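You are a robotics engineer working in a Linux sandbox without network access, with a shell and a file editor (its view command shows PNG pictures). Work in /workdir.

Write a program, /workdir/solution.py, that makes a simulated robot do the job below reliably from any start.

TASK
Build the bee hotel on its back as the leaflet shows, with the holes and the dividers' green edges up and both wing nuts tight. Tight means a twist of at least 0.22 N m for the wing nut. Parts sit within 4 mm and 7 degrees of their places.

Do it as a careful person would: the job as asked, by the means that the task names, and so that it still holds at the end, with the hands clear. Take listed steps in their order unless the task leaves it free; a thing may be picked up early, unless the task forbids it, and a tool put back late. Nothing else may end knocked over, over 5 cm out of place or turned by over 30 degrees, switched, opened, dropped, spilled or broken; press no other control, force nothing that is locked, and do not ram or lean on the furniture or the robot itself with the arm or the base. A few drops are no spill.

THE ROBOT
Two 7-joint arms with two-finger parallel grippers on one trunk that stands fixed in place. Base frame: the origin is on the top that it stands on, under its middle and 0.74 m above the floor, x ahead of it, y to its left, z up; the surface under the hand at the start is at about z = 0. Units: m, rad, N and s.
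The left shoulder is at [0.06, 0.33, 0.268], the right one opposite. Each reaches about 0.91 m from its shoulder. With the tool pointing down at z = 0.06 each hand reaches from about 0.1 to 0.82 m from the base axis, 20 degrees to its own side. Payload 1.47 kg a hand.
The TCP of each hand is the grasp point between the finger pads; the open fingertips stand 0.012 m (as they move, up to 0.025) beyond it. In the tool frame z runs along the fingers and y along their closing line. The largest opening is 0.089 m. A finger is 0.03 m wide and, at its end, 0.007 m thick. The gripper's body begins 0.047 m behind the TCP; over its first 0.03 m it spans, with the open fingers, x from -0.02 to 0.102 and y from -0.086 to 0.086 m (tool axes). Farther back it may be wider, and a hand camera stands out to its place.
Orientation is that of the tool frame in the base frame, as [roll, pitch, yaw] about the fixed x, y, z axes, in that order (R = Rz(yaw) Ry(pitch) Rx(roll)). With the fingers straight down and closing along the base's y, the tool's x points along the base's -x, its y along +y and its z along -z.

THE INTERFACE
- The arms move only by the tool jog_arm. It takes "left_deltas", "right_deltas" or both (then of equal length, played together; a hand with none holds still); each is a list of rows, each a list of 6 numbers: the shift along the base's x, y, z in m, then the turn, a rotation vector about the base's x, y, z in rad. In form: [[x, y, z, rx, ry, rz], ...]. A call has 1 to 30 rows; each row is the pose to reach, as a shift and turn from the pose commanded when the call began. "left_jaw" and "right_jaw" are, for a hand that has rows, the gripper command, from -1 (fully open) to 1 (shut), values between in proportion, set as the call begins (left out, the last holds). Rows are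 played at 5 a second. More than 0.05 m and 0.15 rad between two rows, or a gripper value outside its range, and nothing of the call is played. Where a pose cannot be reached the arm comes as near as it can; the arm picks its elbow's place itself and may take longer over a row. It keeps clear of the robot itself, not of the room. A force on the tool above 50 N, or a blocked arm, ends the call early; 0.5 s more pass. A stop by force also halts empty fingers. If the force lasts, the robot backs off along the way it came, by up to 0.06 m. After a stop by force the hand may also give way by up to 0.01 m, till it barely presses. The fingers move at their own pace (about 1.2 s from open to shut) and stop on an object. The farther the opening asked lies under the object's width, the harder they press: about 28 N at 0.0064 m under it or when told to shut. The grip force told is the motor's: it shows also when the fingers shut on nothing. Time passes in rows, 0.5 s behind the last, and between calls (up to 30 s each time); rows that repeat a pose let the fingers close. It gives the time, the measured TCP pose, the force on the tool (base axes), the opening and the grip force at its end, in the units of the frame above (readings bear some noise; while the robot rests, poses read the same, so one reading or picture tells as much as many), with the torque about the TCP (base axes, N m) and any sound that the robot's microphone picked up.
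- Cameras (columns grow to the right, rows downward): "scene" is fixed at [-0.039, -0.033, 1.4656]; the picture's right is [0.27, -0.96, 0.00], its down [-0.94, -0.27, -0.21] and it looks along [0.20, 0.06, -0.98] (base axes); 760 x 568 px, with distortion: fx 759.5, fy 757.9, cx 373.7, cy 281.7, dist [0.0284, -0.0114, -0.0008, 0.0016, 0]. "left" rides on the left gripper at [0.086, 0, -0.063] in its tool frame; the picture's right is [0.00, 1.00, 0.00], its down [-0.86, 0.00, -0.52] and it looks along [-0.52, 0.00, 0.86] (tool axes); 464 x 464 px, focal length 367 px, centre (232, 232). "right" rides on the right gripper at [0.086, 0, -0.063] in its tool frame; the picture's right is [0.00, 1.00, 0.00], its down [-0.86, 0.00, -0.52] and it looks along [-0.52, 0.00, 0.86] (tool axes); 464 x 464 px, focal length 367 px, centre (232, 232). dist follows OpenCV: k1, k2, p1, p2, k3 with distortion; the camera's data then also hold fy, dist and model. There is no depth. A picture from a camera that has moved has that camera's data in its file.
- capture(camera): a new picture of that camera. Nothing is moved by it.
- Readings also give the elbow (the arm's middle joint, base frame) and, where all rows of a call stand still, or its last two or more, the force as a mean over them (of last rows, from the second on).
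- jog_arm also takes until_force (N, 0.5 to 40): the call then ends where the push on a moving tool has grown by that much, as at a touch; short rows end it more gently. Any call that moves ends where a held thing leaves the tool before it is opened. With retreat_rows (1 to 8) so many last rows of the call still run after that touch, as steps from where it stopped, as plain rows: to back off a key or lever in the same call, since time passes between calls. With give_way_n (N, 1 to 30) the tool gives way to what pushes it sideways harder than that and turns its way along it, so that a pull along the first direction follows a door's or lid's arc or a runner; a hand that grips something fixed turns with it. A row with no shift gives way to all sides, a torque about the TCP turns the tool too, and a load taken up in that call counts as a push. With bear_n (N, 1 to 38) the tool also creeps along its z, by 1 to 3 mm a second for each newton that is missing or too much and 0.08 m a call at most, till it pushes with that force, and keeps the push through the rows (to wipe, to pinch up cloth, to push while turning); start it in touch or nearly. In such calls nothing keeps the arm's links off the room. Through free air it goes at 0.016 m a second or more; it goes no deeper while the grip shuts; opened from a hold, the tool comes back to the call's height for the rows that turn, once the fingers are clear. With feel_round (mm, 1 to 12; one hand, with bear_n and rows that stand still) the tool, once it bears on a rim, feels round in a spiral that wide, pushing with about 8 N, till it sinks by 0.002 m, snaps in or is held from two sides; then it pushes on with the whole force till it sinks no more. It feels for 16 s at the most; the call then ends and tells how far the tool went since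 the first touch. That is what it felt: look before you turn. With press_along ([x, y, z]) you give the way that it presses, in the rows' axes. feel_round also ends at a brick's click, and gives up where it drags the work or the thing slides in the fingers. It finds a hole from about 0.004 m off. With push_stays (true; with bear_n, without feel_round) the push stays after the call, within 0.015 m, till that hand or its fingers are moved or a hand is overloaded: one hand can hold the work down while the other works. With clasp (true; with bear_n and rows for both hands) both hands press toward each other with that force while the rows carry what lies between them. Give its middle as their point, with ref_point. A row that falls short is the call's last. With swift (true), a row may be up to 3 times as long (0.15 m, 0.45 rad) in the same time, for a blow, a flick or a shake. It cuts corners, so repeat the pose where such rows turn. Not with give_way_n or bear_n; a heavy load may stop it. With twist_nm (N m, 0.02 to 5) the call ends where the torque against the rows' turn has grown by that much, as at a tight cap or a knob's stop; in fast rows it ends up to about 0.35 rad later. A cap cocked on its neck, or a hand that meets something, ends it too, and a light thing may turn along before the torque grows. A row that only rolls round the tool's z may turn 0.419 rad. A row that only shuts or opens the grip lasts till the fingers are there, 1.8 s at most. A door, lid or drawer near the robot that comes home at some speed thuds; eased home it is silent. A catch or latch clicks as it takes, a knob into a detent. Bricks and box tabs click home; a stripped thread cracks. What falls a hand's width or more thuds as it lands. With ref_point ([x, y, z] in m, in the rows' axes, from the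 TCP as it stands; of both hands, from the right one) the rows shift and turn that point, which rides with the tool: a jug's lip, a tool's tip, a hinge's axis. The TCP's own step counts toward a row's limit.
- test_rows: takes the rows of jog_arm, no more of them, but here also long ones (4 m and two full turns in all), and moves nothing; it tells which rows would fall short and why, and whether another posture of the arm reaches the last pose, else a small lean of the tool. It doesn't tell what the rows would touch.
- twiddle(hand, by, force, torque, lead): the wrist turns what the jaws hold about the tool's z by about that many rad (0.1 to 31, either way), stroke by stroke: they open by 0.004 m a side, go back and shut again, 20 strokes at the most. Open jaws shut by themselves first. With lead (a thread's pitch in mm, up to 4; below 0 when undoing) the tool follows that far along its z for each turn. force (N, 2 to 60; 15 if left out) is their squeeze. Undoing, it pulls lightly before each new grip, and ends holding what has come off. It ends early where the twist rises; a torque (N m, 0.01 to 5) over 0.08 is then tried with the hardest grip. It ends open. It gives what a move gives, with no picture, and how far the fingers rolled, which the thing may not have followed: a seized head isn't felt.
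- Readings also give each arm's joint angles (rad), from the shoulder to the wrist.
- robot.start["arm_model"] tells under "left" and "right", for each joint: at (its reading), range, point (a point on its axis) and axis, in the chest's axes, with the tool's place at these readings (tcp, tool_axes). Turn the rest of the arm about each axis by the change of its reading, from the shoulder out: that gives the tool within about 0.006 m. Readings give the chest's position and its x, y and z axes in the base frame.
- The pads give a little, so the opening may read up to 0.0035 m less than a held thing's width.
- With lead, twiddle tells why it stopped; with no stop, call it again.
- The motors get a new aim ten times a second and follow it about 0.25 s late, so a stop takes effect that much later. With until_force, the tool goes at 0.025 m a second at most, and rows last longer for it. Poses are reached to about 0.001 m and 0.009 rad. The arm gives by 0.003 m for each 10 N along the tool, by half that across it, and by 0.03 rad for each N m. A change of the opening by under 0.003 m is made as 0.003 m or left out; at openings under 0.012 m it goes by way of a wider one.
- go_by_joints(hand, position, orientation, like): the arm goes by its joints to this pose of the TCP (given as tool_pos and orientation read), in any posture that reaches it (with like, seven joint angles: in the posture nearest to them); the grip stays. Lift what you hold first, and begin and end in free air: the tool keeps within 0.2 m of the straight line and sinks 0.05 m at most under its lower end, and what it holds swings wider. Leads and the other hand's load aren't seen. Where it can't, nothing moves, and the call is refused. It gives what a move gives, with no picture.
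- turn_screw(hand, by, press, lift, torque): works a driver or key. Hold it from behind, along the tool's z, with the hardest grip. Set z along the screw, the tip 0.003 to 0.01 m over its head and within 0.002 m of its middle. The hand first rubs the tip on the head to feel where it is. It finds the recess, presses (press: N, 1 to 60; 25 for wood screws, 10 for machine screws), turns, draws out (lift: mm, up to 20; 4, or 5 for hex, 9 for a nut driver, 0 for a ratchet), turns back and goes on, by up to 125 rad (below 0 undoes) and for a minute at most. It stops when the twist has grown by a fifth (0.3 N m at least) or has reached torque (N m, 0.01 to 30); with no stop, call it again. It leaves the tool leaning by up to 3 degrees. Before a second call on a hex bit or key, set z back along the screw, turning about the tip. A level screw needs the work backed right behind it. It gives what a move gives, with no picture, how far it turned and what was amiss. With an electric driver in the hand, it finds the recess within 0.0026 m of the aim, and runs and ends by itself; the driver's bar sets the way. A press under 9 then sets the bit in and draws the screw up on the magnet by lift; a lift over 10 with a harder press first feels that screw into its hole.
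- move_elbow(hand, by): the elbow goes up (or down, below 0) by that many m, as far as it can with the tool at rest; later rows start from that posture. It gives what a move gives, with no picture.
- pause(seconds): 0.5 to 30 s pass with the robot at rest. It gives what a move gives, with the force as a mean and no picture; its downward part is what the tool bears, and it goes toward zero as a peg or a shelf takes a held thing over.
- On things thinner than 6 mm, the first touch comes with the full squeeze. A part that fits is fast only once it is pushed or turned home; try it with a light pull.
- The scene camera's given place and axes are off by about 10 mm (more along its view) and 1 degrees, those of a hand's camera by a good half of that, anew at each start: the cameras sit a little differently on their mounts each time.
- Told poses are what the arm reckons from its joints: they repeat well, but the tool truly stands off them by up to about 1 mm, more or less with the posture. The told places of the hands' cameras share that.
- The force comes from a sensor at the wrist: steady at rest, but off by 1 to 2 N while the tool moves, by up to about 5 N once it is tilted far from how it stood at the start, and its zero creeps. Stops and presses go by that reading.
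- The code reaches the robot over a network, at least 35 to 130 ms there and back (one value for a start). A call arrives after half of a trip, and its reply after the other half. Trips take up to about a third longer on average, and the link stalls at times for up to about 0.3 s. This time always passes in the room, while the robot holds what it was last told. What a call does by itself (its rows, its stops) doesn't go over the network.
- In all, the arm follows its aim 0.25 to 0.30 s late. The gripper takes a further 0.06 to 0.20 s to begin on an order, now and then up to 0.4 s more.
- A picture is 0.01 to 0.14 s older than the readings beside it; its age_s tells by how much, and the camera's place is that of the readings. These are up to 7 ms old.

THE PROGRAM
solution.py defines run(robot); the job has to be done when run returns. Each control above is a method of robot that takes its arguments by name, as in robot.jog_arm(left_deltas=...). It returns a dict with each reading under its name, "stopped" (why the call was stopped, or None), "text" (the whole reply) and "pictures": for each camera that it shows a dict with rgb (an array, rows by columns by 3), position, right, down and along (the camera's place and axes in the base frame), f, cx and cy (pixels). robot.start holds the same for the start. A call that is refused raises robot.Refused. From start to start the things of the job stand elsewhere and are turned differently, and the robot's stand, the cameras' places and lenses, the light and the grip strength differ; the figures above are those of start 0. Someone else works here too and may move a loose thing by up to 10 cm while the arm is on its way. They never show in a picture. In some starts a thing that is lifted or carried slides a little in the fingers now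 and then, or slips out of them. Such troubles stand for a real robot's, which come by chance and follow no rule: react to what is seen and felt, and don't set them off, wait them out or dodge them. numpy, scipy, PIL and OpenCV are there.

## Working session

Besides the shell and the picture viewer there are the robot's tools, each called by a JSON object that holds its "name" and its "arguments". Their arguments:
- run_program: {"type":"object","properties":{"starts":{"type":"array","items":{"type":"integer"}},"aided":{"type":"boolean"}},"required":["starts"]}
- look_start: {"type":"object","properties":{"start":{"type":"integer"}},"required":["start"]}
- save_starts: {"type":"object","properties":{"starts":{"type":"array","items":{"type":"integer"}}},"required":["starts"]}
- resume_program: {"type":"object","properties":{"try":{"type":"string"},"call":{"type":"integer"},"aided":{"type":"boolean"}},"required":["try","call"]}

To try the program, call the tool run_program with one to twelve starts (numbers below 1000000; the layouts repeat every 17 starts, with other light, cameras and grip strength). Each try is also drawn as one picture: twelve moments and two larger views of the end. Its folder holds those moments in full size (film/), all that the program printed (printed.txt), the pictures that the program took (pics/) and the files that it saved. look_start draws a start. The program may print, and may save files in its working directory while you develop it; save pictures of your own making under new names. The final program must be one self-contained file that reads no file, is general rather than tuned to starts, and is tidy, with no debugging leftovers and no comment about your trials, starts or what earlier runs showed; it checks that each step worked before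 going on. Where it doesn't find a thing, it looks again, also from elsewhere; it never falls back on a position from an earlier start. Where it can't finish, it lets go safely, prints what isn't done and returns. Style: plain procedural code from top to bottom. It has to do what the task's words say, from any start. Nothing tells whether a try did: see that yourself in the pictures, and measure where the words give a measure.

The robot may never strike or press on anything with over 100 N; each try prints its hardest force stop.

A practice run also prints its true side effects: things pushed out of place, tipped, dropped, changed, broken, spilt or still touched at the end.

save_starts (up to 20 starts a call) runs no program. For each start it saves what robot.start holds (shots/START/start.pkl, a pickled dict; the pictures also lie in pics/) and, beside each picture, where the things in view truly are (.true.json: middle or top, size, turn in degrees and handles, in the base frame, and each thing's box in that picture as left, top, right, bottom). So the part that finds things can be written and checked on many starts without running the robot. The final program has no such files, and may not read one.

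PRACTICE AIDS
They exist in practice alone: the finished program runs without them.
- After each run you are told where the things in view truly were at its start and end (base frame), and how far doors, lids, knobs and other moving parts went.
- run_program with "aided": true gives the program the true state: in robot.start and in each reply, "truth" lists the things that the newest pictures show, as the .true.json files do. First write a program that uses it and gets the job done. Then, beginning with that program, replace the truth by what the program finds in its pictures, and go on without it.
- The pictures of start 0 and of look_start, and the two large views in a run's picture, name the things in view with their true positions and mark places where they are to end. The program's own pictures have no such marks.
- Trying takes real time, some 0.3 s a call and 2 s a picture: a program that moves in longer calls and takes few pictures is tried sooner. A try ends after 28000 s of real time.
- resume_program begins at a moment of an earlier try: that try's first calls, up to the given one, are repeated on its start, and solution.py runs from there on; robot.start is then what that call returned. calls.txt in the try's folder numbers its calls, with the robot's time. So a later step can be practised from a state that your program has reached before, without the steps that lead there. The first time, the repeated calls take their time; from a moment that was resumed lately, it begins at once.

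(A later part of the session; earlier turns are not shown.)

View /workdir/tmp/a.png

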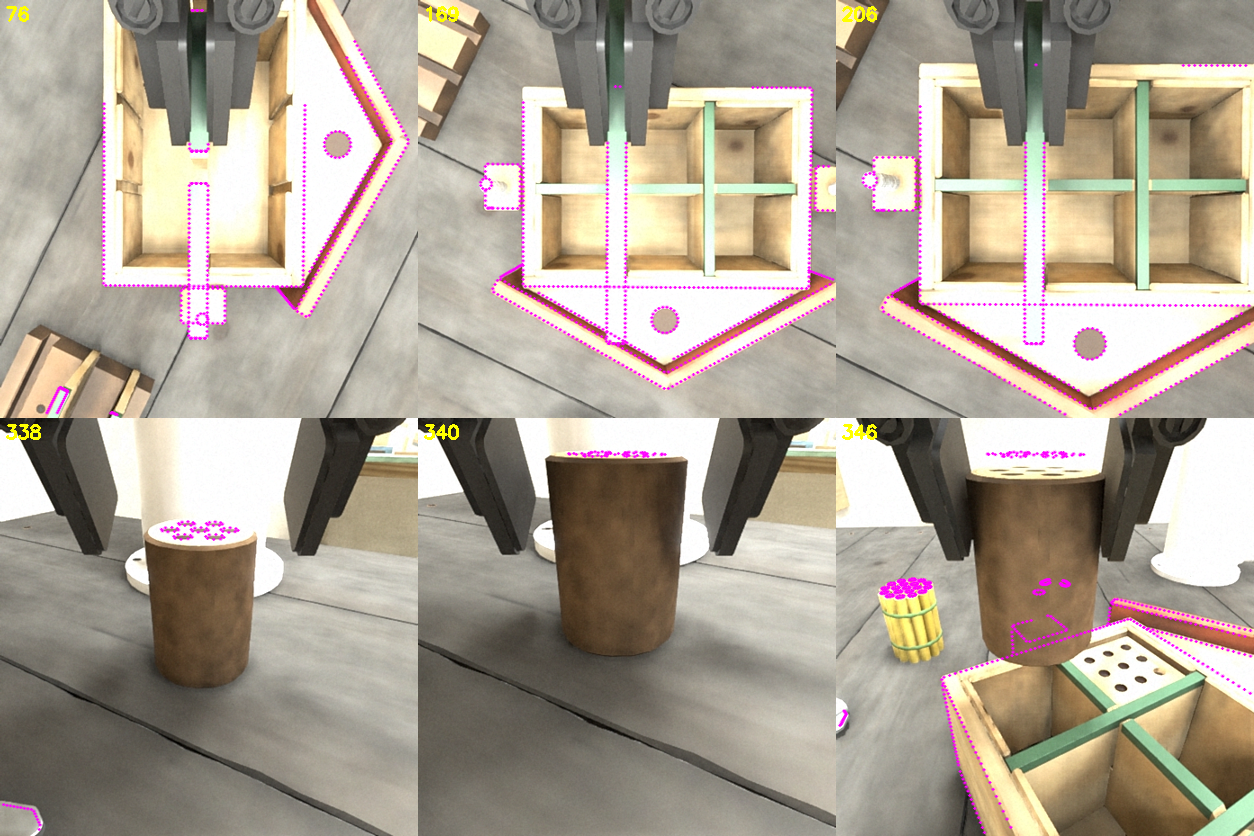

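```bash
cd /workdir; wc -l src/*.py; cat src/50_parts.py
```

```text
  107 src/00_head.py
  259 src/10_shapes.py
  192 src/20_vision.py
  196 src/25_find.py
  155 src/30_motion.py
  274 src/40_plan.py
  237 src/50_parts.py
  163 src/52_table.py
  194 src/55_case.py
  156 src/60_nuts.py
   68 src/90_run.py
 2001 total
# ---------------------------------------------------------------- picking up

def grip_at(point, heading, tilt, width):
    """The tool pose that has the middle of the fingertips at this point once they are shut to this width."""
    return tool_pose(np.array(point) * MM, heading, tilt) @ rigid((0, 0, -fingertip(width)))


def grips_for(name):
    """The width of the part between the fingers, the opening to come with, and (cost, tool pose in its frame)."""
    if name in DIVIDERS:
        ways = ((0, 0.55, 22, 52), (0.5, 0.7, 19, 53), (1.5, 0, 28, 47), (2.5, -0.3, 28, 47))
        return 6 * MM, 20 * MM, [
            (cost, grip_at(((-offset if name == 'short divider' else 8) * np.cos(heading), 0, z), heading, tilt, 6 * MM))
            for heading in (0, PI) for cost, tilt, offset, z in ways]
    if name in FLAT_DIVIDERS:
        ways = ((0, 30), (1, 44), (4, 6), (4, 18))
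        return 66 * MM, 82 * MM, [(cost, grip_at((s * x, 0, 0.8), heading, 0, 66 * MM))
                                  for heading in (0, PI) for s in (1, -1) for cost, x in ways]
    if name == 'guard':
        return 20 * MM, 38 * MM, [(0, grip_at((25 * np.cos(heading), 0, 7.5), heading, 0, 20 * MM)) for heading in (0, PI)]
    if name in INSERTS + UPTURNED_INSERTS:
        headings = np.arange(0, 2 * PI - 0.01, PI / 2 if 'block' in name else PI / 6)
        tilts = (0, -0.2, -0.35, -0.5, 0.2, 0.35) if name in INSERTS else (0, -0.2, -0.35, 0.2)
        return 47 * MM, 62 * MM, [(cost + 2 * abs(tilt), grip_at((0, 0, z), heading, tilt, 47 * MM))
                                  for heading in headings for tilt in tilts for cost, z in ((0, 40), (2, 47))]
    if name in LYING_INSERTS:
        return 47 * MM, 62 * MM, [(cost + 2 * heading, grip_at((0, 0, 8 + 15 * abs(tilt)), heading, tilt, 47 * MM))
                                  for heading in (0, PI) for cost, tilt in ((0, -0.15), (0.3, -0.3), (0.3, 0), (2, 0.2))]
    if name in ('standing nut', 'upturned nut'):
        offset = 0 if name == 'standing nut' else 10
        return 38 * MM, 52 * MM, [(0, grip_at((0, s * offset, 2), s * PI / 2, 0, 38 * MM)) for s in (1, -1)]
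    ways = ((0, 0, -10), (0.4, -0.15, -6), (0.8, -0.3, -3), (1.5, -0.45, 1), (0.6, 0.15, -10), (1.5, 0.3, -10), (3, 0.5, -10))
    if name != 'lying nut':
        ways = ((0, -0.15, -4), (0.5, -0.3, 2), (1.5, 0, -10), (3, 0.3, -13), (4, 0.5, -13))
    from_behind = ((4, 0, -6), (4.5, 0.25, -6), (4.5, -0.25, -6))
    return 38 * MM, 52 * MM, [
        (cost + 4 * abs(skew), grip_at((0, y, 0.8 + 15 * abs(np.sin(tilt))), heading + skew, tilt, 38 * MM))
        for skew in (0, 0.17, -0.17) for heading, some in ((-PI / 2, ways), (PI / 2, from_behind)) for cost, tilt, y in some]


def screened(thing, pose):
    """Whether the hand's camera at this pose has the thing's top edge-on or behind something else."""
    top, camera = apply(thing['pose'], [(0, 0, KINDS[thing['kind']]['level'])]), (pose @ CAMERA)[:3, 3]
    return camera[2] < top[0, 2] + 0.015 or hidden(camera, top, obstacles(thing))[0]


def crowding(room):
    return 0.15 * max(0, 12 * MM - room) / MM


def grasp_options(thing, place):
    """Each free grip for each hand, with a cost that also looks ahead to the thing's place in the case."""
    _, gap, grips = grips_for(thing['kind'])
    options, solids, points = [], obstacles(thing), hand_points(gap)
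    home = case_pose() @ place
    goal = home[:3, 3]
    ahead = {hand: 0.4 * (abs(state['aim'][hand][1, 3]) > 0.65) + 10 * max(0, 0.28 - radius(hand, goal))
             + awkwardness(hand, tool_pose(goal, azimuth(hand, goal))) for hand in HANDS}
    for cost, grip in grips:
        pose = thing['pose'] @ grip
        hover = backed_off(pose, 0.085)
        room = clearance(line(hover, pose, 0.012), points, solids)
        if thing['kind'] in DIVIDERS or room > 1 * MM:
            cost += sum(weight * screened(thing, backed_off(pose, back)) for weight, back in ((0.5, 0), (1, 0.032), (5, 0.085)))
            for hand in HANDS:
                failures = sum(hand == other and norm((tried - pose)[:3]) < 0.3 for other, tried in state['tried'])
                total = cost + crowding(room) + awkwardness(hand, pose) + ahead[hand] + 0.5 * failures
                if thing['kind'] in DIVIDERS:
                    total += min(awkwardness(hand, home @ flat(0, 0, turn) @ grip) for turn in (0, PI))
                options.append((total, hand, [hover, pose], grip))
    return options


def case_pose():
    return things('case')[0]['pose']


def descend(hand, end, steps, limit):
    """Go straight to the end pose till something is touched. steps: (till this far from the end, row length)."""
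    start, poses = state['aim'][hand], []
    total = norm((end - start)[:3, 3])
    for left, step in steps:
        if left < total:
            stop = shifted(end, (start - end)[:3, 3] * left / total)
            poses += line(poses[-1] if poses else start, stop, step)
    return play(hand, poses + [end], until_force=limit)


def find_holes(thing, view):
    """Turn a lying insert's pose so that its holes are toward x, going by the end that is in view."""
    side = apply(inverse(thing['pose']), camera_of(view)[:3, 3])[0]
    face = apply(thing['pose'], lattice([32.5 * np.sign(side)], np.arange(-14, 15), np.arange(12, 36)))
    if abs(side) > 0.065 and in_sight(view, face, obstacles(thing)).all():
        dark, light = np.percentile(sample(channel(view, 'light'), project(view, face)[None]), (8, 85))
        log('   holes?', side, dark, light, dark / light)  #DEV
        thing['holes found'] = True
        if (dark < 0.6 * light) != (side > 0):
            thing['pose'] = thing['pose'] @ flat(0, 0, PI)


def look_for(thing, view):
    """Follow a thing in a new picture. Returns how it has moved; where it isn't seen, it is struck off the list."""
    name, before = thing['kind'], thing['pose']
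    names = INSERTS if name in INSERTS else next(names for names in ATTITUDES.values() if name in names)
    if not any(thing is seen for seen in note(view, names, before[:3, 3])):
        thing['pose'], share = locate(view, name, before, 5 * MM, MM)
        log('   NOTE not recognised, share there', share)  #DEV
        if share < max(0.5, KINDS[name]['least'][1] - 0.2):
            forget(thing)
            raise Trouble('the %s is not where it was' % name)
    if thing['kind'] != name:
        raise Trouble('the %s does not stand as it did' % name)
    if name in LYING_INSERTS and 'holes found' not in thing:
        find_holes(thing, view)
    return inverse(before) @ thing['pose']


def pick_up(thing, place):
    """Grip the thing and lift it a little. Returns the hand that holds it."""
    name = thing['kind']
    width, gap, _ = grips_for(name)
    state['last seen'] = thing['pose'][:3, 3]
    for _ in range(4):
        option = go_to_best(grasp_options(thing, place))
        if option is None:
            thing['out of reach'] = True
            raise Trouble('the %s cannot be reached' % name)
        _, hand, _, grip = option
        log('pick', name, hand, 'cost', option[0], 'at', thing['pose'][:2, 3], 'lean', norm(lean_and_heading(grip)[0]), state['reading'][hand + '_joint angles'])  #DEV
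        if opening(hand) < gap:
            set_opening(hand, FULL_OPENING)
        change = look_for(thing, look(hand))
        if norm(change[:3, 3]) < 0.012 and abs(yaw_of(change)) < 0.15:
            break
    else:
        raise Trouble('the %s does not keep its place' % name)
    state['tried'].append((hand, thing['pose'] @ grip))
    for distance in (0.032, 0):
        pose = backed_off(thing['pose'] @ grip, distance)
        if distance:
            move(hand, pose, step=0.015, width=gap, rest=2)
            set_opening(hand, gap)
        elif descend(hand, pose, [(0, 0.003)], 5):
            raise Trouble('the fingers met something on their way to the %s' % name)
        if screened(thing, pose):
            continue
        now, share = locate(look(hand), name, thing['pose'], 3 * MM, 0.6 * MM, bulk_of(things('case')))
        log('   near', distance, share, (inverse(thing['pose']) @ now)[:2, 3] / MM, yaw_of(inverse(thing['pose']) @ now), true_miss(name, now))  #DEV
        if share < 0.35:
            forget(thing)
            raise Trouble('the %s is not between the fingers' % name)
        if distance:
            thing['pose'] = now
    held_width = set_opening(hand, 0)
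    log('   width', held_width, 'force', force(hand))  #DEV
    if not -4.5 * MM < held_width - width < 2.5 * MM:
        raise Trouble('the grip on the %s is not as it should be' % name)
    forget(thing)
    state['held'] = {'kind': name, 'grip': inverse(grip), 'width': held_width, 'hand': hand}
    lifted = shifted(state['aim'][hand], (0, 0, 0.03))
    play(hand, line(state['aim'][hand], lifted, 0.008) + line(lifted, backed_off(lifted, 0.05), 0.02))
    check_hold()
    return hand


def shape_in_hand(name, grip):
    """A held insert shows by its holes and its lower edge; where its top is seen edge-on, by the upper edge too."""
    if name not in INSERTS:
        return KINDS[name]['shape']
    edge_on = (inverse(grip) @ CAMERA)[2, 3] < 85 * MM
    outline = [(0.987 * x, 0.987 * y) for x, y in OUTLINES[name]]
    body = plain_shape(outline, (0.4, 64.6) if edge_on else (0.4,))
    return joined(KINDS[name]['shape'], dict(body, solids=[prism(np.multiply(outline, 0.97), 0, 64)]))


def measure_grip(view):
    """Find how the held part now sits in the fingers: it can slide along the pads and pivot between them.
    The camera hardly sees a nut's depth, so that is left as it was."""
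    held = state['held']
    name, pads = held['kind'], rigid((0, 0, fingertip(held['width']) - 7 * MM))
    start = view['tool'] @ pads
    shape = moved_shape(shape_in_hand(name, held['grip']), inverse(pads) @ held['grip'])
    slides = (0, 1, 5) if name == 'standing nut' else (0, 1, 2, 5)
    pose, share = start, 0
    for axes, reach, margin in ((slides, 0, 0), (slides, 22, 0.03), (slides + (4,), 0, 0.07), (slides + (4,), 12, 0.12)):
        if share + margin < 1:
            ranges = {axis: (reach * MM, MM) if axis < 3 else (0.4, 0.02) for axis in (0, 2, 4) if axis in axes}
            guess = search_pose(view, shape, start, ranges) if reach else start
            other, other_share = fit_pose(view, shape, guess, axes, spans=(6, 4, 3, 2, 2))
            if other_share > share + margin:
                pose, share = other, other_share
    change = inverse(start) @ pose
    pose = pose @ inverse(pads) @ held['grip']
    log('   in hand', share, np.round(change[:3, 3] / MM, 1), np.degrees(turn_of(change)).round(1), 'width', view['width'], true_miss(name, pose))  #DEV
    if share < 0.45:
        raise Trouble('the %s does not sit in the fingers as it should' % name)
    held['grip'] = inverse(view['tool']) @ pose
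    return pose


def check_divider_grip(view):
    """A held divider is seen edge-on, where a slide and a pivot look alike. Either shifts its near end in the
    picture; then it has to be gripped anew. Where glare hides that end, the touch on the way in has to tell."""
    held = state['held']
    name, start = held['kind'], view['tool'] @ held['grip']
    view, shape = edge_view(view, name, start), KINDS[name]['shape']
    side = np.sign(held['grip'][0, 0])
    along = shape['points'][:, 0] * side
    near = along > along.max() - 0.04
    end = dict(shape, points=shape['points'][near], tangents=shape['tangents'][near])
    pose, _ = fit_pose(view, end, start, (1, 5), spans=(4, 3))
    shifts = np.arange(-20, 20, 0.25)
    middle_line = apply(pose, lattice(side * (along.max() / MM + shifts), [0], [66]))
    green = np.maximum(sample(view['image'], project(view, middle_line)[None])[0, :, 0], 0)
    drop = green[:-6] - green[6:]
    if drop.max() < 6 or np.median(green[shifts < -8]) < 15:
        log('   NOTE glare')  #DEV
        return start
    pose = pose @ rigid((side * shifts[3 + np.argmax(drop)] * MM, 0, 0))
    pose, share = fit_pose(view, end, pose, (0, 1, 5))
    shift = (inverse(start) @ pose)[0, 3]
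    log('   in hand', share, np.round((inverse(start) @ pose)[:3, 3] / MM, 1), np.degrees(turn_of(inverse(start) @ pose)).round(1), 'width', view['width'], true_miss(name, pose))  #DEV
    if abs(shift) > (1.4 + 0.3 * len(state['mishaps'])) * MM or share < 0.45:
        raise Trouble('the %s has slid in the fingers' % name)
    held['grip'] = inverse(view['tool']) @ pose
    return pose


def true_miss(name, pose):  #DEV
    key = 'wing nut' if name in NUTS else name.split()[-1] if name in FALLEN_INSERTS + FLAT_DIVIDERS else {'case': 'hotel case'}.get(name, name)  #DEV
    mid = apply(pose, {'case': (0, 0.031, 0.0525)}.get(name, (0, 0, KINDS[name]['height'] / 2)))  #DEV
    ts = [t for t in state.get('truth') or [] if key in t['name']]  #DEV
    if not ts: return ''  #DEV
    t = min(ts, key=lambda t: norm(t['centre'] - mid))  #DEV
    return 'TRUE %s yaw %.1f tilt %s' % (np.round((t['centre'] - mid) / MM, 1), np.degrees(wrap(np.radians(t['yaw']) - yaw_of(pose), KINDS[name]['period'])), t['tilt'])  #DEV
```

```bash
cd /workdir; cat src/00_head.py src/30_motion.py src/52_table.py src/90_run.py
```

```text
"""Build the bee hotel: dividers, blocks, logs, cane bundles, mesh guard and two wing nuts.

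Lengths are in metres and angles in radians. A pose is a 4 x 4 matrix in the base frame.
"""
import cv2
import numpy as np
from scipy.optimize import least_squares
from scipy.spatial.transform import Rotation
import pickle, time, traceback  #DEV

PI = np.pi
MM = 0.001
HANDS = ('left', 'right')
SHOULDER = {'left': np.array([0.06, 0.33, 0.268]), 'right': np.array([0.06, -0.33, 0.268])}
SIDE = {'left': 1, 'right': -1}
OTHER = {'left': 'right', 'right': 'left'}
FULL_OPENING = 0.0888
CAMERA = np.array([[0, -0.855931, -0.51709, 0.0862], [1, 0, 0, 0], [0, -0.51709, 0.855931, -0.0625], [0, 0, 0, 1]])

state = {}


class Trouble(Exception):
    """A step didn't work out."""


class Refusal(Trouble):
    """The robot didn't take a call."""


class Lost(Trouble):
    """There is no use in trying again."""


def log(*a):  #DEV
    a = [np.round(x, 4) if isinstance(x, (np.ndarray, float, np.floating)) else x for x in a]  #DEV
    if 'reading' not in state or state.get('offline'):  #DEV
        return print(*a) if state.get('verbose') else None  #DEV
    with open('log.txt', 'a') as f:  #DEV
        print('%d %.0fs' % (state.get('calls', 0), state['reading']['time']), *a, file=f)  #DEV


# ---------------------------------------------------------------- poses

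def wrap(angle, period=2 * PI):
    return (angle + period / 2) % period - period / 2


def norm(v):
    return float(np.linalg.norm(v))


def rigid(position=(0, 0, 0), turn=(0, 0, 0)):
    pose = np.eye(4)
    pose[:3, :3] = Rotation.from_rotvec(turn).as_matrix()
    pose[:3, 3] = position
    return pose


def flat(x, y, yaw, z=0.0):
    return rigid((x, y, z), (0, 0, yaw))


def inverse(pose):
    return np.linalg.inv(pose)


def apply(pose, points):
    return np.asarray(points) @ pose[:3, :3].T + pose[:3, 3]


def yaw_of(pose):
    return float(np.arctan2(pose[1, 0], pose[0, 0]))


def turn_of(pose):
    return Rotation.from_matrix(pose[:3, :3]).as_rotvec()


def shifted(pose, shift):
    return rigid(shift) @ pose


def at_height(pose, z):
    return shifted(pose, (0, 0, z - pose[2, 3]))


def tool_pose(position, heading, tilt=0.0):
    """Fingers down with the camera on the heading's side; a tilt swings the fingers that way."""
    return rigid(position, (0, 0, heading)) @ rigid(turn=(PI, 0, 0)) @ rigid(turn=(0, tilt, 0))


def lean_and_heading(pose):
    """Split a tool's orientation into a lean from the vertical and a heading."""
    axis = np.cross([0, 0, -1.0], pose[:3, 2])
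    lean = axis * np.arctan2(norm(axis), -pose[2, 2]) / max(norm(axis), 1e-9)
    return lean, yaw_of(rigid(turn=-lean) @ pose)


def azimuth(hand, position):
    return float(np.arctan2(position[1] - SHOULDER[hand][1], position[0] - SHOULDER[hand][0]))


def radius(hand, position):
    return norm(np.asarray(position)[:2] - SHOULDER[hand][:2])


# ---------------------------------------------------------------- moving

def call(name, **arguments):
    state['calls'] = state.get('calls', 0) + 1  #DEV
    try:
        reply = getattr(state['robot'], name)(**arguments)
    except state['robot'].Refused as refusal:
        log('   refused', name, str(refusal)[:150])  #DEV
        raise Refusal(str(refusal))
    if 'left_tool_pos' in reply:
        state['reading'] = reply
    if reply.get('truth'):  #DEV
        state['truth'] = reply['truth']  #DEV
    if reply.get('stopped'):  #DEV
        log('   stop:', reply['stopped'][:110])  #DEV
    return reply


def measured(hand):
    pose = rigid(state['reading'][hand + '_tool_pos'])
    pose[:3, :3] = Rotation.from_euler('xyz', state['reading'][hand + '_orientation']).as_matrix()
    return pose


def opening(hand):
    return state['reading'][hand + '_width']


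def force(hand):
    return np.array(state['reading'][hand + '_contact_force'])


def jaw_for(width):
    return float(np.clip(1 - 2 * width / FULL_OPENING, -1, 1))


def rows_for(hand, poses):
    """Absolute poses as rows: shifts and turns from the commanded pose."""
    start = state['aim'][hand]
    rows, before = [], np.zeros(3)
    for pose in poses:
        turn = turn_of(pose @ inverse(start))
        if norm(turn) > 1e-6:
            other = turn * (1 - 2 * PI / norm(turn))
            turn = min((turn, other), key=lambda t: norm(t - before))
        before = turn
        rows.append([float(v) for v in np.r_[pose[:3, 3] - start[:3, 3], turn]])
    return rows


def play(hand, poses, width=None, **options):
    """Run through the poses. Returns why the arm stopped, or None where it got to the end."""
    while poses:
        turns = np.cumsum([norm(turn_of(b @ inverse(a)))
                           for a, b in zip([state['aim'][hand]] + poses[:29], poses[:30])])
        count = max(1, int(np.sum(turns < 3.2)))
        part, poses = poses[:count], poses[count:]
        arguments = dict(options, **{hand + '_deltas': rows_for(hand, part)})
        if width is not None:
            arguments[hand + '_jaw'] = jaw_for(width)
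        stopped = call('jog_arm', **arguments)['stopped']
        miss = inverse(part[-1]) @ measured(hand)
        if not stopped and (norm(miss[:3, 3]) > 0.012 or norm(turn_of(miss)) > 0.06):
            stopped = 'fell short'
            log('   fell short', miss[:3, 3], turn_of(miss), state['reading'][hand + '_joint angles'])  #DEV
        if stopped or 'bear_n' in options or 'give_way_n' in options:
            state['aim'][hand] = measured(hand)
        else:
            state['aim'][hand] = part[-1]
        if stopped:
            return stopped
    return None


def line(start, end, step=0.04, turn_step=0.13):
    shift, turn = end[:3, 3] - start[:3, 3], turn_of(end @ inverse(start))
    count = int(max(1, np.ceil(norm(shift) / step), np.ceil(norm(turn) / turn_step)))
    poses = []
    for share in np.arange(1, count + 1) / count:
        pose = rigid(turn=turn * share) @ start
        pose[:3, 3] = start[:3, 3] + shift * share
        poses.append(pose)
    return poses


def move(hand, end, step=0.03, rest=1, **options):
    return play(hand, line(state['aim'][hand], end, step) + [end] * rest, **options)


def set_opening(hand, width):
    """Open or shut the fingers where they are, and wait till they have stopped."""
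    for _ in range(3):
        before = opening(hand)
        play(hand, [state['aim'][hand]], width=width)
        if abs(opening(hand) - before) < 0.5 * MM or abs(opening(hand) - width) < 1 * MM:
            break
    return opening(hand)


def wrist_roll(hand, pose):
    """How far the last joint stands from its middle at this pose, roughly."""
    lean, heading = lean_and_heading(pose)
    return wrap(heading - azimuth(hand, apply(pose, (0, 0, -0.247))))


def swing(hand, start, end, roll):
    """Poses from start to end that pass outside the arm's column and don't wind the wrist up."""
    (lean0, heading0), (lean1, heading1) = lean_and_heading(start), lean_and_heading(end)
    wrists = [apply(pose, (0, 0, -0.247)) for pose in (start, end)]
    wanted = wrist_roll(hand, end) - roll + azimuth(hand, wrists[1]) - azimuth(hand, wrists[0])
    turn = wanted + wrap(heading1 - heading0 - wanted)
    nearest = min(0.3, radius(hand, start[:3, 3]), radius(hand, end[:3, 3]))
    count = int(max(1, np.ceil(norm(end[:3, 3] - start[:3, 3]) / 0.04),
                    np.ceil(np.hypot(turn, norm(lean1 - lean0)) / 0.13)))
    poses = [start]
    for share in np.arange(1, count + 1) / count:
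        position = start[:3, 3] * (1 - share) + end[:3, 3] * share
        centre = SHOULDER[hand][:2]
        position[:2] = centre + (position[:2] - centre) * max(1, nearest / radius(hand, position))
        pose = rigid(position, lean0 * (1 - share) + lean1 * share) @ tool_pose((0, 0, 0), heading0 + turn * share)
        poses += line(poses[-1], pose, 0.048, 0.145)
    return poses[1:]


def present_roll(hand):
    joint = SIDE[hand] * state['reading'][hand + '_joint angles'][6]
    return joint + wrap(wrist_roll(hand, state['aim'][hand]) - joint)


def in_reach(hand, poses):
    """Ask the robot whether the arm can follow these poses from where it stands."""
    picked = sorted(set(np.linspace(0, len(poses) - 1, min(len(poses), 28)).round().astype(int)))
    rows = rows_for(hand, poses)
    try:
        reply = call('test_rows', **{hand + '_deltas': [rows[i] for i in picked]})
    except Refusal:
        return False
    if 'fall short' in reply['text']:  #DEV
        log('   test:', poses[-1][:3, 3], reply['text'][reply['text'].find('('):][:130])  #DEV
    return 'fall short' not in reply['text']


def by_joints(hand, pose):
    """Go to a pose high in free air, in an easy posture."""
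    like = [-SIDE[hand] * azimuth(hand, pose[:3, 3]), -0.2, 0, 1.9, 0, 1.4, SIDE[hand] * wrist_roll(hand, pose)]
    angles = Rotation.from_matrix(pose[:3, :3]).as_euler('xyz')
    try:
        stopped = call('go_by_joints', hand=hand, position=[float(v) for v in pose[:3, 3]],
                       orientation=[float(v) for v in angles], like=[float(v) for v in like])['stopped']
    except Refusal:
        return False
    state['aim'][hand] = measured(hand) if stopped else pose
    return not stopped


# ---------------------------------------------------------------- setting down and standing up

def let_go(hand):
    set_opening(hand, state['held']['width'] + 0.014)
    state['held'] = None
    start = state['aim'][hand]
    clear = backed_off(start, 0.03)
    play(hand, line(start, clear, 0.012))
    move(hand, backed_off(clear, 0.055), width=FULL_OPENING, rest=3)


def table_spots(hand):
    return [np.array([x, y * SIDE[hand], 0]) for x in np.arange(0.18, 0.57, 0.06) for y in np.arange(-0.14, 0.47, 0.06)]


def set_down(hand):
    """Stand the held part on a free spot of the table, the way up it was, and let go."""
    held, options, solids = state['held'], [], obstacles()
    points = np.vstack([hand_points(held['width'] + 0.03), held_points(hand)])
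    heading = lean_and_heading(inverse(held['grip']))[1]
    for spot in table_spots(hand):
        for turn in (0, 0.8, -0.8, 1.6, -1.6):
            home = rigid(spot, (0, 0, azimuth(hand, spot) + turn - heading))
            pose = home @ inverse(held['grip'])
            room = clearance([pose, shifted(pose, (0, 0, 0.03))], points, solids)
            if room > 5 * MM:
                cost = crowding(room - 0.015) + awkwardness(hand, pose) + 2 * norm((pose - state['aim'][hand])[:2, 3])
                options.append((cost, hand, [shifted(pose, (0, 0, 0.07)), pose], home))
    option = go_to_best(options)
    if option is None:
        raise Trouble('there is no free spot for the %s' % held['kind'])
    descend(hand, shifted(option[2][1], (0, 0, -8 * MM)), [(0.05, 0.005), (0, 0.002)], 4)
    log('   NOTE set down', option[3][:2, 3], (measured(hand) - option[2][1])[:3, 3] / MM, force(hand))  #DEV
    check_hold()
    let_go(hand)
    state['things'].append({'kind': held['kind'], 'pose': option[3]})


def free_hands():
    """After a mishap: set down what is still held, and take the hands up and away."""
    try:
        check_hold()
        if state['held']:
            set_down(state['held']['hand'])
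    except Trouble as trouble:
        print('Mishap:', trouble)
    if state['held']:
        hand = state['held']['hand']
        descend(hand, at_height(state['aim'][hand], 0.02), [(0, 0.003)], 4)
        let_go(hand)
    for hand in HANDS:
        if state['aim'][hand][2, 3] < 0.2:
            set_opening(hand, max(opening(hand), 0.006) + 0.014)
            move(hand, backed_off(state['aim'][hand], 0.05), step=0.015)
            rise(hand)


def tipping_options(hand, tilt, points):
    """Free spots at which the hand can tilt this far and set the held points on the table.
    It points across the arm there, where the wrist has room to bend."""
    options, solids = [], obstacles()
    outside = np.vstack([hand_points(0.07), held_points(hand)])
    for spot in table_spots(hand):
        for cost, turn in ((0, -1.4), (0.3, -1.9), (0.6, 1.4)):
            heading = azimuth(hand, spot) + SIDE[hand] * turn
            pose = tool_pose((0, 0, 0), heading, tilt)
            cloud = apply(pose, points)
            pose = shifted(pose, spot - (*cloud[:, :2].mean(0), cloud[:, 2].min()))
            stations = [tool_pose(spot + (0, 0, 0.2), heading), shifted(pose, (0, 0, 0.08)), pose]
            cost += 3 * norm(spot - (0.45, 0.4 * SIDE[hand], 0)) + awkwardness(hand, pose) + awkwardness(hand, stations[0])
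            if cost < 4:
                room = clearance([p for a, b in zip(stations, stations[1:]) for p in line(a, b)], outside, solids)
                forearm = np.linspace(apply(pose, (0, 0, -0.247)), SHOULDER[hand], 11)[1:6]
                if room > 5 * MM and clearance([np.eye(4)], forearm, solids) > 0.05:
                    options.append((cost + crowding(room - 0.03), hand, stations, rigid(spot, (0, 0, heading))))
    return options


def tip_up(thing, name, place):
    """Take a fallen part, tip it till it can only settle with the side toward the camera up, and let go.
    A nut that could only be taken from behind is laid down where there is more room."""
    hand = pick_up(thing, place)
    in_hand = state['held']['grip'] @ RESTS[thing['kind']]
    upright = np.arctan2(in_hand[0, 2], -in_hand[2, 2]) % (2 * PI)
    if name in NUTS and upright > PI + 0.5:
        return set_down(hand)
    if name in NUTS:
        tilt, corners = min(1.3, upright - 0.37), [(x, y, 0) for x, y in ring(8, 24)]
    else:
        tilt, corners = min(1.3, upright), [(x, y, z) for x, y in OUTLINES[name] for z in (0, 65)]
    option = go_to_best(tipping_options(hand, tilt, apply(in_hand, np.array(corners) * MM)))
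    if option is None:
        raise Trouble('there is no free spot to tip the %s up' % thing['kind'])
    above, over, pose = option[2]
    log('tip at', tilt, option[3][:2, 3], option[0], state['reading'][hand + '_joint angles'])  #DEV
    stopped = play(hand, line(above, over))
    log('   tilted', state['reading'][hand + '_joint angles'], state['reading'][hand + '_elbow'])  #DEV
    if not stopped:
        descend(hand, shifted(pose, (0, 0, -2 * MM)), [(0.025, 0.005), (0, MM)], 4)
    check_hold()
    if (measured(hand) - pose)[2, 3] > 0.025:
        raise Trouble('the hand cannot tip the %s up' % thing['kind'])
    log('   set down', (measured(hand) - pose)[:3, 3] / MM, force(hand))  #DEV
    set_opening(hand, state['held']['width'] + 0.023)
    state['held'] = None
    state['things'].append({'kind': thing['kind'].replace('upturned', 'lying') if 'upturned' in thing['kind'] else name,
                            'pose': option[3] @ flat(0, 0, PI / 2 if name in NUTS else 0)})
    play(hand, line(state['aim'][hand], over, 0.02) + line(over, above))


def hand_over(thing, name, place):
    """Take a flat divider by its edges, give it to the other hand by its faces, and let that one stand it up.
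    One that could only be taken by its middle is laid down where there is more room."""
    giver = pick_up(thing, place)
    taker, in_hand, options = OTHER[giver], state['held']['grip'] @ RESTS[thing['kind']], []
    free_end = -np.sign(inverse(in_hand)[0, 3])
    for x, turn in ((0.36, 0), (0.33, 0.5), (0.33, -0.5), (0.42, 0)):
        for heading in (0, PI):
            divider = flat(x, 0, turn, 0.2) @ rigid(turn=(SIDE[giver] * PI / 4, 0, 0)) @ flat(0, 0, heading)
            pose = divider @ inverse(in_hand)
            if pose[2, 2] < 0:
                options.append((awkwardness(giver, pose) + abs(turn) + x, giver, [pose], divider))
    option = go_to_best(options) if abs(inverse(in_hand)[0, 3]) > 25 * MM else None
    if option is None:
        return set_down(giver)
    grips = [grip_at((26 * free_end, 0, 50), heading, -0.2 * free_end * np.cos(heading), 6 * MM) for heading in (0, PI)]
    for grip in sorted(grips, key=lambda grip: awkwardness(taker, option[3] @ grip)):
        pose = option[3] @ grip
        way = route(taker, pose @ rigid((0, 0, -0.05)))
        if way and in_reach(taker, way + [pose]) and not play(taker, way, width=0.036):
            break
    else:
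        raise Trouble('the other hand cannot take the %s over' % name)
    check_hold()
    divider, share = locate(look(taker), name, option[3], 6 * MM, MM)
    log('   hand over', share, (inverse(option[3]) @ divider)[:3, 3] / MM, yaw_of(inverse(option[3]) @ divider), true_miss(name, divider))  #DEV
    if share < 0.35 or descend(taker, divider @ grip, [(0, 0.004)], 5) or not 3 * MM < set_opening(taker, 0) < 8 * MM:
        set_opening(taker, 0.036)
        move(taker, pose @ rigid((0, 0, -0.08)))
        raise Trouble('the other hand has missed the %s' % name)
    log('   taken', force(taker), force(giver))  #DEV
    set_opening(giver, FULL_OPENING)
    state['held'] = {'kind': name, 'grip': inverse(grip), 'width': opening(taker), 'hand': taker}
    move(giver, state['aim'][giver] @ rigid((0, 0, -0.08)), step=0.015)
    set_down(taker)


def easiest(some, place):
    return min(some, key=lambda thing: min([option[0] for option in grasp_options(thing, place)] + [99]))


def fetch(name, places):
    """Pick up a part of this kind, standing one up first where none stands. Returns the hand that holds it."""
    search_for(ATTITUDES[name], len(places))
    for _ in range(4):
        thing = easiest(at_hand(name) or at_hand(*ATTITUDES[name]) or things(*ATTITUDES[name]), places[0])
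        if thing['kind'] == name:
            return pick_up(thing, places[0])
        stand_up = hand_over if name in DIVIDERS else tip_up
        stand_up(thing, name, places[0])
    raise Trouble('the %s does not come to stand' % name)


# ---------------------------------------------------------------- the job

def cell(x, y, yaw=0.0):
    return flat(x * MM, y * MM, yaw, FLOOR)


STEPS = [('long divider', [cell(0, 0)]),
         ('short divider', [cell(-28, 0, PI / 2), cell(28, 0, PI / 2)]),
         ('block', [cell(-56, 28), cell(56, -28)]),
         ('log', [cell(-56, -28), cell(56, 28)]),
         ('cane bundle', [cell(0, 28), cell(0, -28)]),
         ('guard', [flat(0, 0, 0, 76 * MM)]),
         ('standing nut', [flat(STUD_X, 0, 0, STUD_TOP), flat(-STUD_X, 0, 0, STUD_TOP)])]


def free_places(places):
    return [place for place in places if not any(np.allclose(place, taken) for _, taken in state['done'])]


def begin(robot):
    state.update(robot=robot, reading=robot.start, things=[], rack=[], done=[], held=None, cast={},
                 mount={hand: CAMERA for hand in HANDS})
    state['aim'] = {hand: measured(hand) for hand in HANDS}


def checkpoint():  #DEV
    pickle.dump({k: v for k, v in state.items() if k not in ('robot', 'reading')}, open('state%03d.pk' % state['calls'], 'wb'))  #DEV
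    log('checkpoint', len(state['done']))  #DEV


def fit_next(name, places):
    """Fit one part, starting over after each mishap."""
    state.update({'tried': [], 'misses': 0, 'last seen': None, 'started': None, 'mishaps': []})
    if 'RESUME' in globals() and RESUME.get('last seen') is not None: state['last seen'] = RESUME.pop('last seen'); free_hands()  #DEV
    while True:
        try:
            state['done'].append((name, fit_nut(places) if name in NUTS else fit_part(name, places)))
            return
        except Trouble as trouble:
            log('TROUBLE', trouble)  #DEV
            checkpoint()  #DEV
            free_hands()
            state['mishaps'].append(str(trouble))
            if isinstance(trouble, Lost) or state['mishaps'].count(str(trouble)) > 5 or len(state['mishaps']) > 12:
                raise


def run(robot):
    begin(robot)
    try:
        if 'RESUME' in globals(): state.update(RESUME); globals().update(take_stock=lambda: None)  #DEV
        take_stock()
        checkpoint()  #DEV
        for name, places in STEPS:
            while free_places(places):
                fit_next(name, free_places(places))
                checkpoint()  #DEV
    except Trouble as trouble:
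        missing = [name.replace('standing', 'wing') for name, places in STEPS for _ in free_places(places)]
        print('Not finished: %s. Still to be fitted: %s.' % (trouble, ', '.join(missing)))
        return  #DEV
    except Exception:  #DEV
        print(traceback.format_exc())  #DEV
    for hand in HANDS:
        try:
            park(hand)
        except Trouble as trouble:
            print('Not parked: %s.' % trouble)
```

```bash
cd /workdir; ls runs | tail -30; ls runs/042_start68 runs/042_start68/pics | head -80; cat dev/tools.py dev/edit.py
```

```text
040_start0
040_start13
040_start16
040_start2
040_start7
040_start9
041_start51
041_start52
041_start55
041_start56
041_start57
041_start58
041_start59
041_start60
041_start61
041_start62
041_start63
041_start64
042_start56
042_start64
042_start65
042_start66
042_start67
042_start68
042_start69
042_start70
042_start71
042_start72
042_start73
042_start74
runs/042_start68:
calls.txt
film
film.png
log.txt
pics
printed.txt
solution.py
state062.pk
state086.pk
state100.pk
state113.pk
state125.pk
state168.pk
state179.pk
state193.pk
state208.pk
state222.pk
state237.pk
state251.pk
v005_right.pkl
v008_right.pkl
v011_right.pkl
v014_right.pkl
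v019_left.pkl
v022_left.pkl
v025_left.pkl
v028_left.pkl
v031_left.pkl
v034_left.pkl
v037_left.pkl
v040_left.pkl
v043_left.pkl
v050_right.pkl
v053_right.pkl
v056_right.pkl
v059_right.pkl
v062_right.pkl
v067_right.pkl
v070_right.pkl
v072_right.pkl
v078_right.pkl
v080_right.pkl
v086_right.pkl
v092_left.pkl
v095_left.pkl
v097_left.pkl
v106_left.pkl
v109_left.pkl
v112_left.pkl
v121_left.pkl
v124_left.pkl
v132_left.pkl
v135_left.pkl
v137_left.pkl
v145_left.pkl
v147_left.pkl
v153_left.pkl
v171_left.pkl
v174_left.pkl
v176_left.pkl
v186_left.pkl
v189_left.pkl
v191_left.pkl
v200_left.pkl
v203_left.pkl
v205_left.pkl
v215_left.pkl
v218_left.pkl
v220_left.pkl
v229_left.pkl
v232_left.pkl
v234_left.pkl
v244_left.pkl
v247_left.pkl
v249_left.pkl

runs/042_start68/pics:
000_left.json
000_left.png
# parametrised shapes for fitting the dimensions
from lib import *
import glob,pickle
def loadv(f):
    d=pickle.load(open(f,'rb')); v=make_view(d['P'],d['hand'],d['tool'],d['width']); v['truth']=d.get('truth'); v['file']=f; v['rgb']=d['P']['rgb']; return v
def truth(views,name):
    out=[]
    for v in views:
        for t in v['truth'] or []:
            if t['name']==name and not any(norm(np.subtract(k['centre'],t['centre']))<0.02 for k in out): out.append(t)
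    return out
def case_truth(views):
    t=truth(views,'hotel case')[0]
    return flat(*t['centre'][:2],np.radians(t['yaw']))@rigid((0,-0.031,0))
def fixed_shape(fn,d,d0,spacing=3.0):
    solids,lines=fn(d); l0=np.array(fn(d0)[1],float); P=[];T=[]
    for (a,b),(a0,b0) in zip(np.array(lines,float),l0):
        n=max(1,int(norm(b0-a0)/spacing)); P.append(a+np.outer((np.arange(n)+.5)/n,b-a)); T.append(np.tile((b-a)/norm(b-a),(n,1)))
    return dict(solids=solids,points=np.vstack(P)*MM,tangents=np.vstack(T))
def draw(view,items,sc=2,blockers=()):
    im=cv2.resize(np.ascontiguousarray(view['rgb'][:,:,::-1]),None,fx=sc,fy=sc,interpolation=cv2.INTER_CUBIC)
    for shape,pose in items:
        pts=apply(pose,shape['points']); k=in_sight(view,pts,placed(shape['solids'],pose)+list(blockers))
        for u in project(view,pts[k]): cv2.circle(im,tuple(np.round(((u+.5)*sc-.5)*16).astype(int)),14,(255,0,255),-1,cv2.LINE_AA,4)
    return im

import os
def runviews(r,pat='*'): return [loadv(f) for f in sorted(glob.glob(r+f'/v*_{pat}.pkl'))]
RUNS=sorted(glob.glob('/workdir/runs/00[67]_*'))
def setup(r):
    f=r+'/mount.pk'
    state['mount']={h:CAMERA for h in HANDS}
    if not os.path.exists(f):
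        cs={}
        for h in HANDS:
            vs=runviews(r,h+'_calib'); cs[h]=calibrate_camera(vs,case_truth(vs))
        pickle.dump((state['mount'],cs),open(f,'wb'))
    state['mount'],cs=pickle.load(open(f,'rb')); return cs
def ortho(v,pose,ur,vr,s=6,grid=10,gamma=1):
    u=np.arange(ur[0]*s,ur[1]*s)/s; w=np.arange(vr[1]*s,vr[0]*s,-1)/s
    X=np.stack(np.broadcast_arrays(u[None,:],w[:,None],0.),-1)*MM
    uv=project(v,apply(pose,X)).astype(np.float32)
    im=cv2.remap(np.ascontiguousarray(v['rgb'][:,:,::-1]),uv[...,0],uv[...,1],cv2.INTER_CUBIC)
    ov=im.copy()
    for g in range(int(np.ceil(ur[0]/grid))*grid,ur[1],grid):
        x=int((g-ur[0])*s); cv2.line(ov,(x,0),(x,im.shape[0]),(255,0,255),1)
        for i in (im,ov): cv2.putText(i,str(g),(x+1,12),0,0.4,(0,255,255),1)
    for g in range(int(np.ceil(vr[0]/grid))*grid,vr[1],grid):
        y=int((vr[1]-g)*s); cv2.line(ov,(0,y),(im.shape[1],y),(255,0,255),1)
        for i in (im,ov): cv2.putText(i,str(g),(1,y-1),0,0.4,(0,255,255),1)
    return cv2.addWeighted(im,0.65,ov,0.35,0)
def tile(ims,cols,name='/workdir/tmp/a.png'):
    h=max(i.shape[0] for i in ims);w=max(i.shape[1] for i in ims)
    ims=[cv2.copyMakeBorder(i,0,h-i.shape[0],0,w-i.shape[1],0) for i in ims]
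    while len(ims)%cols: ims.append(ims[0]*0)
    cv2.imwrite(name,np.vstack([np.hstack(ims[i:i+cols]) for i in range(0,len(ims),cols)]))
def tpose(t,z=0): return flat(*t['centre'][:2],np.radians(t['yaw']),z)
def central(v,name):
    ts=truth([v],name); return min(ts,key=lambda t:norm(project(v,np.array(t['centre']))-232))
state['mount']={h:CAMERA for h in HANDS}
def loads(run,n):
    f=glob.glob(f'/workdir/runs/{run}*/v{int(n):03d}_*.pkl')[0]; d=pickle.load(open(f,'rb'))
    state.update(mount=d['mount'],cast=d['cast'],things=d['things'],held=d['held'],offline=True,truth=d.get('truth'),done=d.get('done',[]),rack=[],mishaps=[])
    v=loadv(f); return v
def show(run,ns,cols=3,sc=1.1,name='/workdir/tmp/a.png'):
    ims=[]
    for n in ns:
        v=loads(run,n); items=[(KINDS[t['kind']]['shape'],t['pose']) for t in state['things'] if KINDS[t['kind']]['shape']]
        if state['held']: items.append((KINDS[state['held']['kind']]['shape'],v['tool']@state['held']['grip']))
        im=np.ascontiguousarray(draw(v,items,sc)[::-1,::-1]); cv2.putText(im,str(n),(5,20),0,0.6,(0,255,255),2); ims.append(im)
    tile(ims,cols,name)
if __name__=='__main__':
    import sys
    show(sys.argv[1],sys.argv[4:],int(sys.argv[2]),float(sys.argv[3]))
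def sub(p,*pairs):
    p='/workdir/'+p; s=open(p).read()
    for a,b in pairs:
        assert a in s,(p,a)
        s=s.replace(a,b)
    open(p,'w').write(s)
def between(p,a,b,new):
    p='/workdir/'+p; s=open(p).read(); i=s.index(a); j=s.index(b,i+1) if b else len(s)
    open(p,'w').write(s[:i]+new+s[j:])
```

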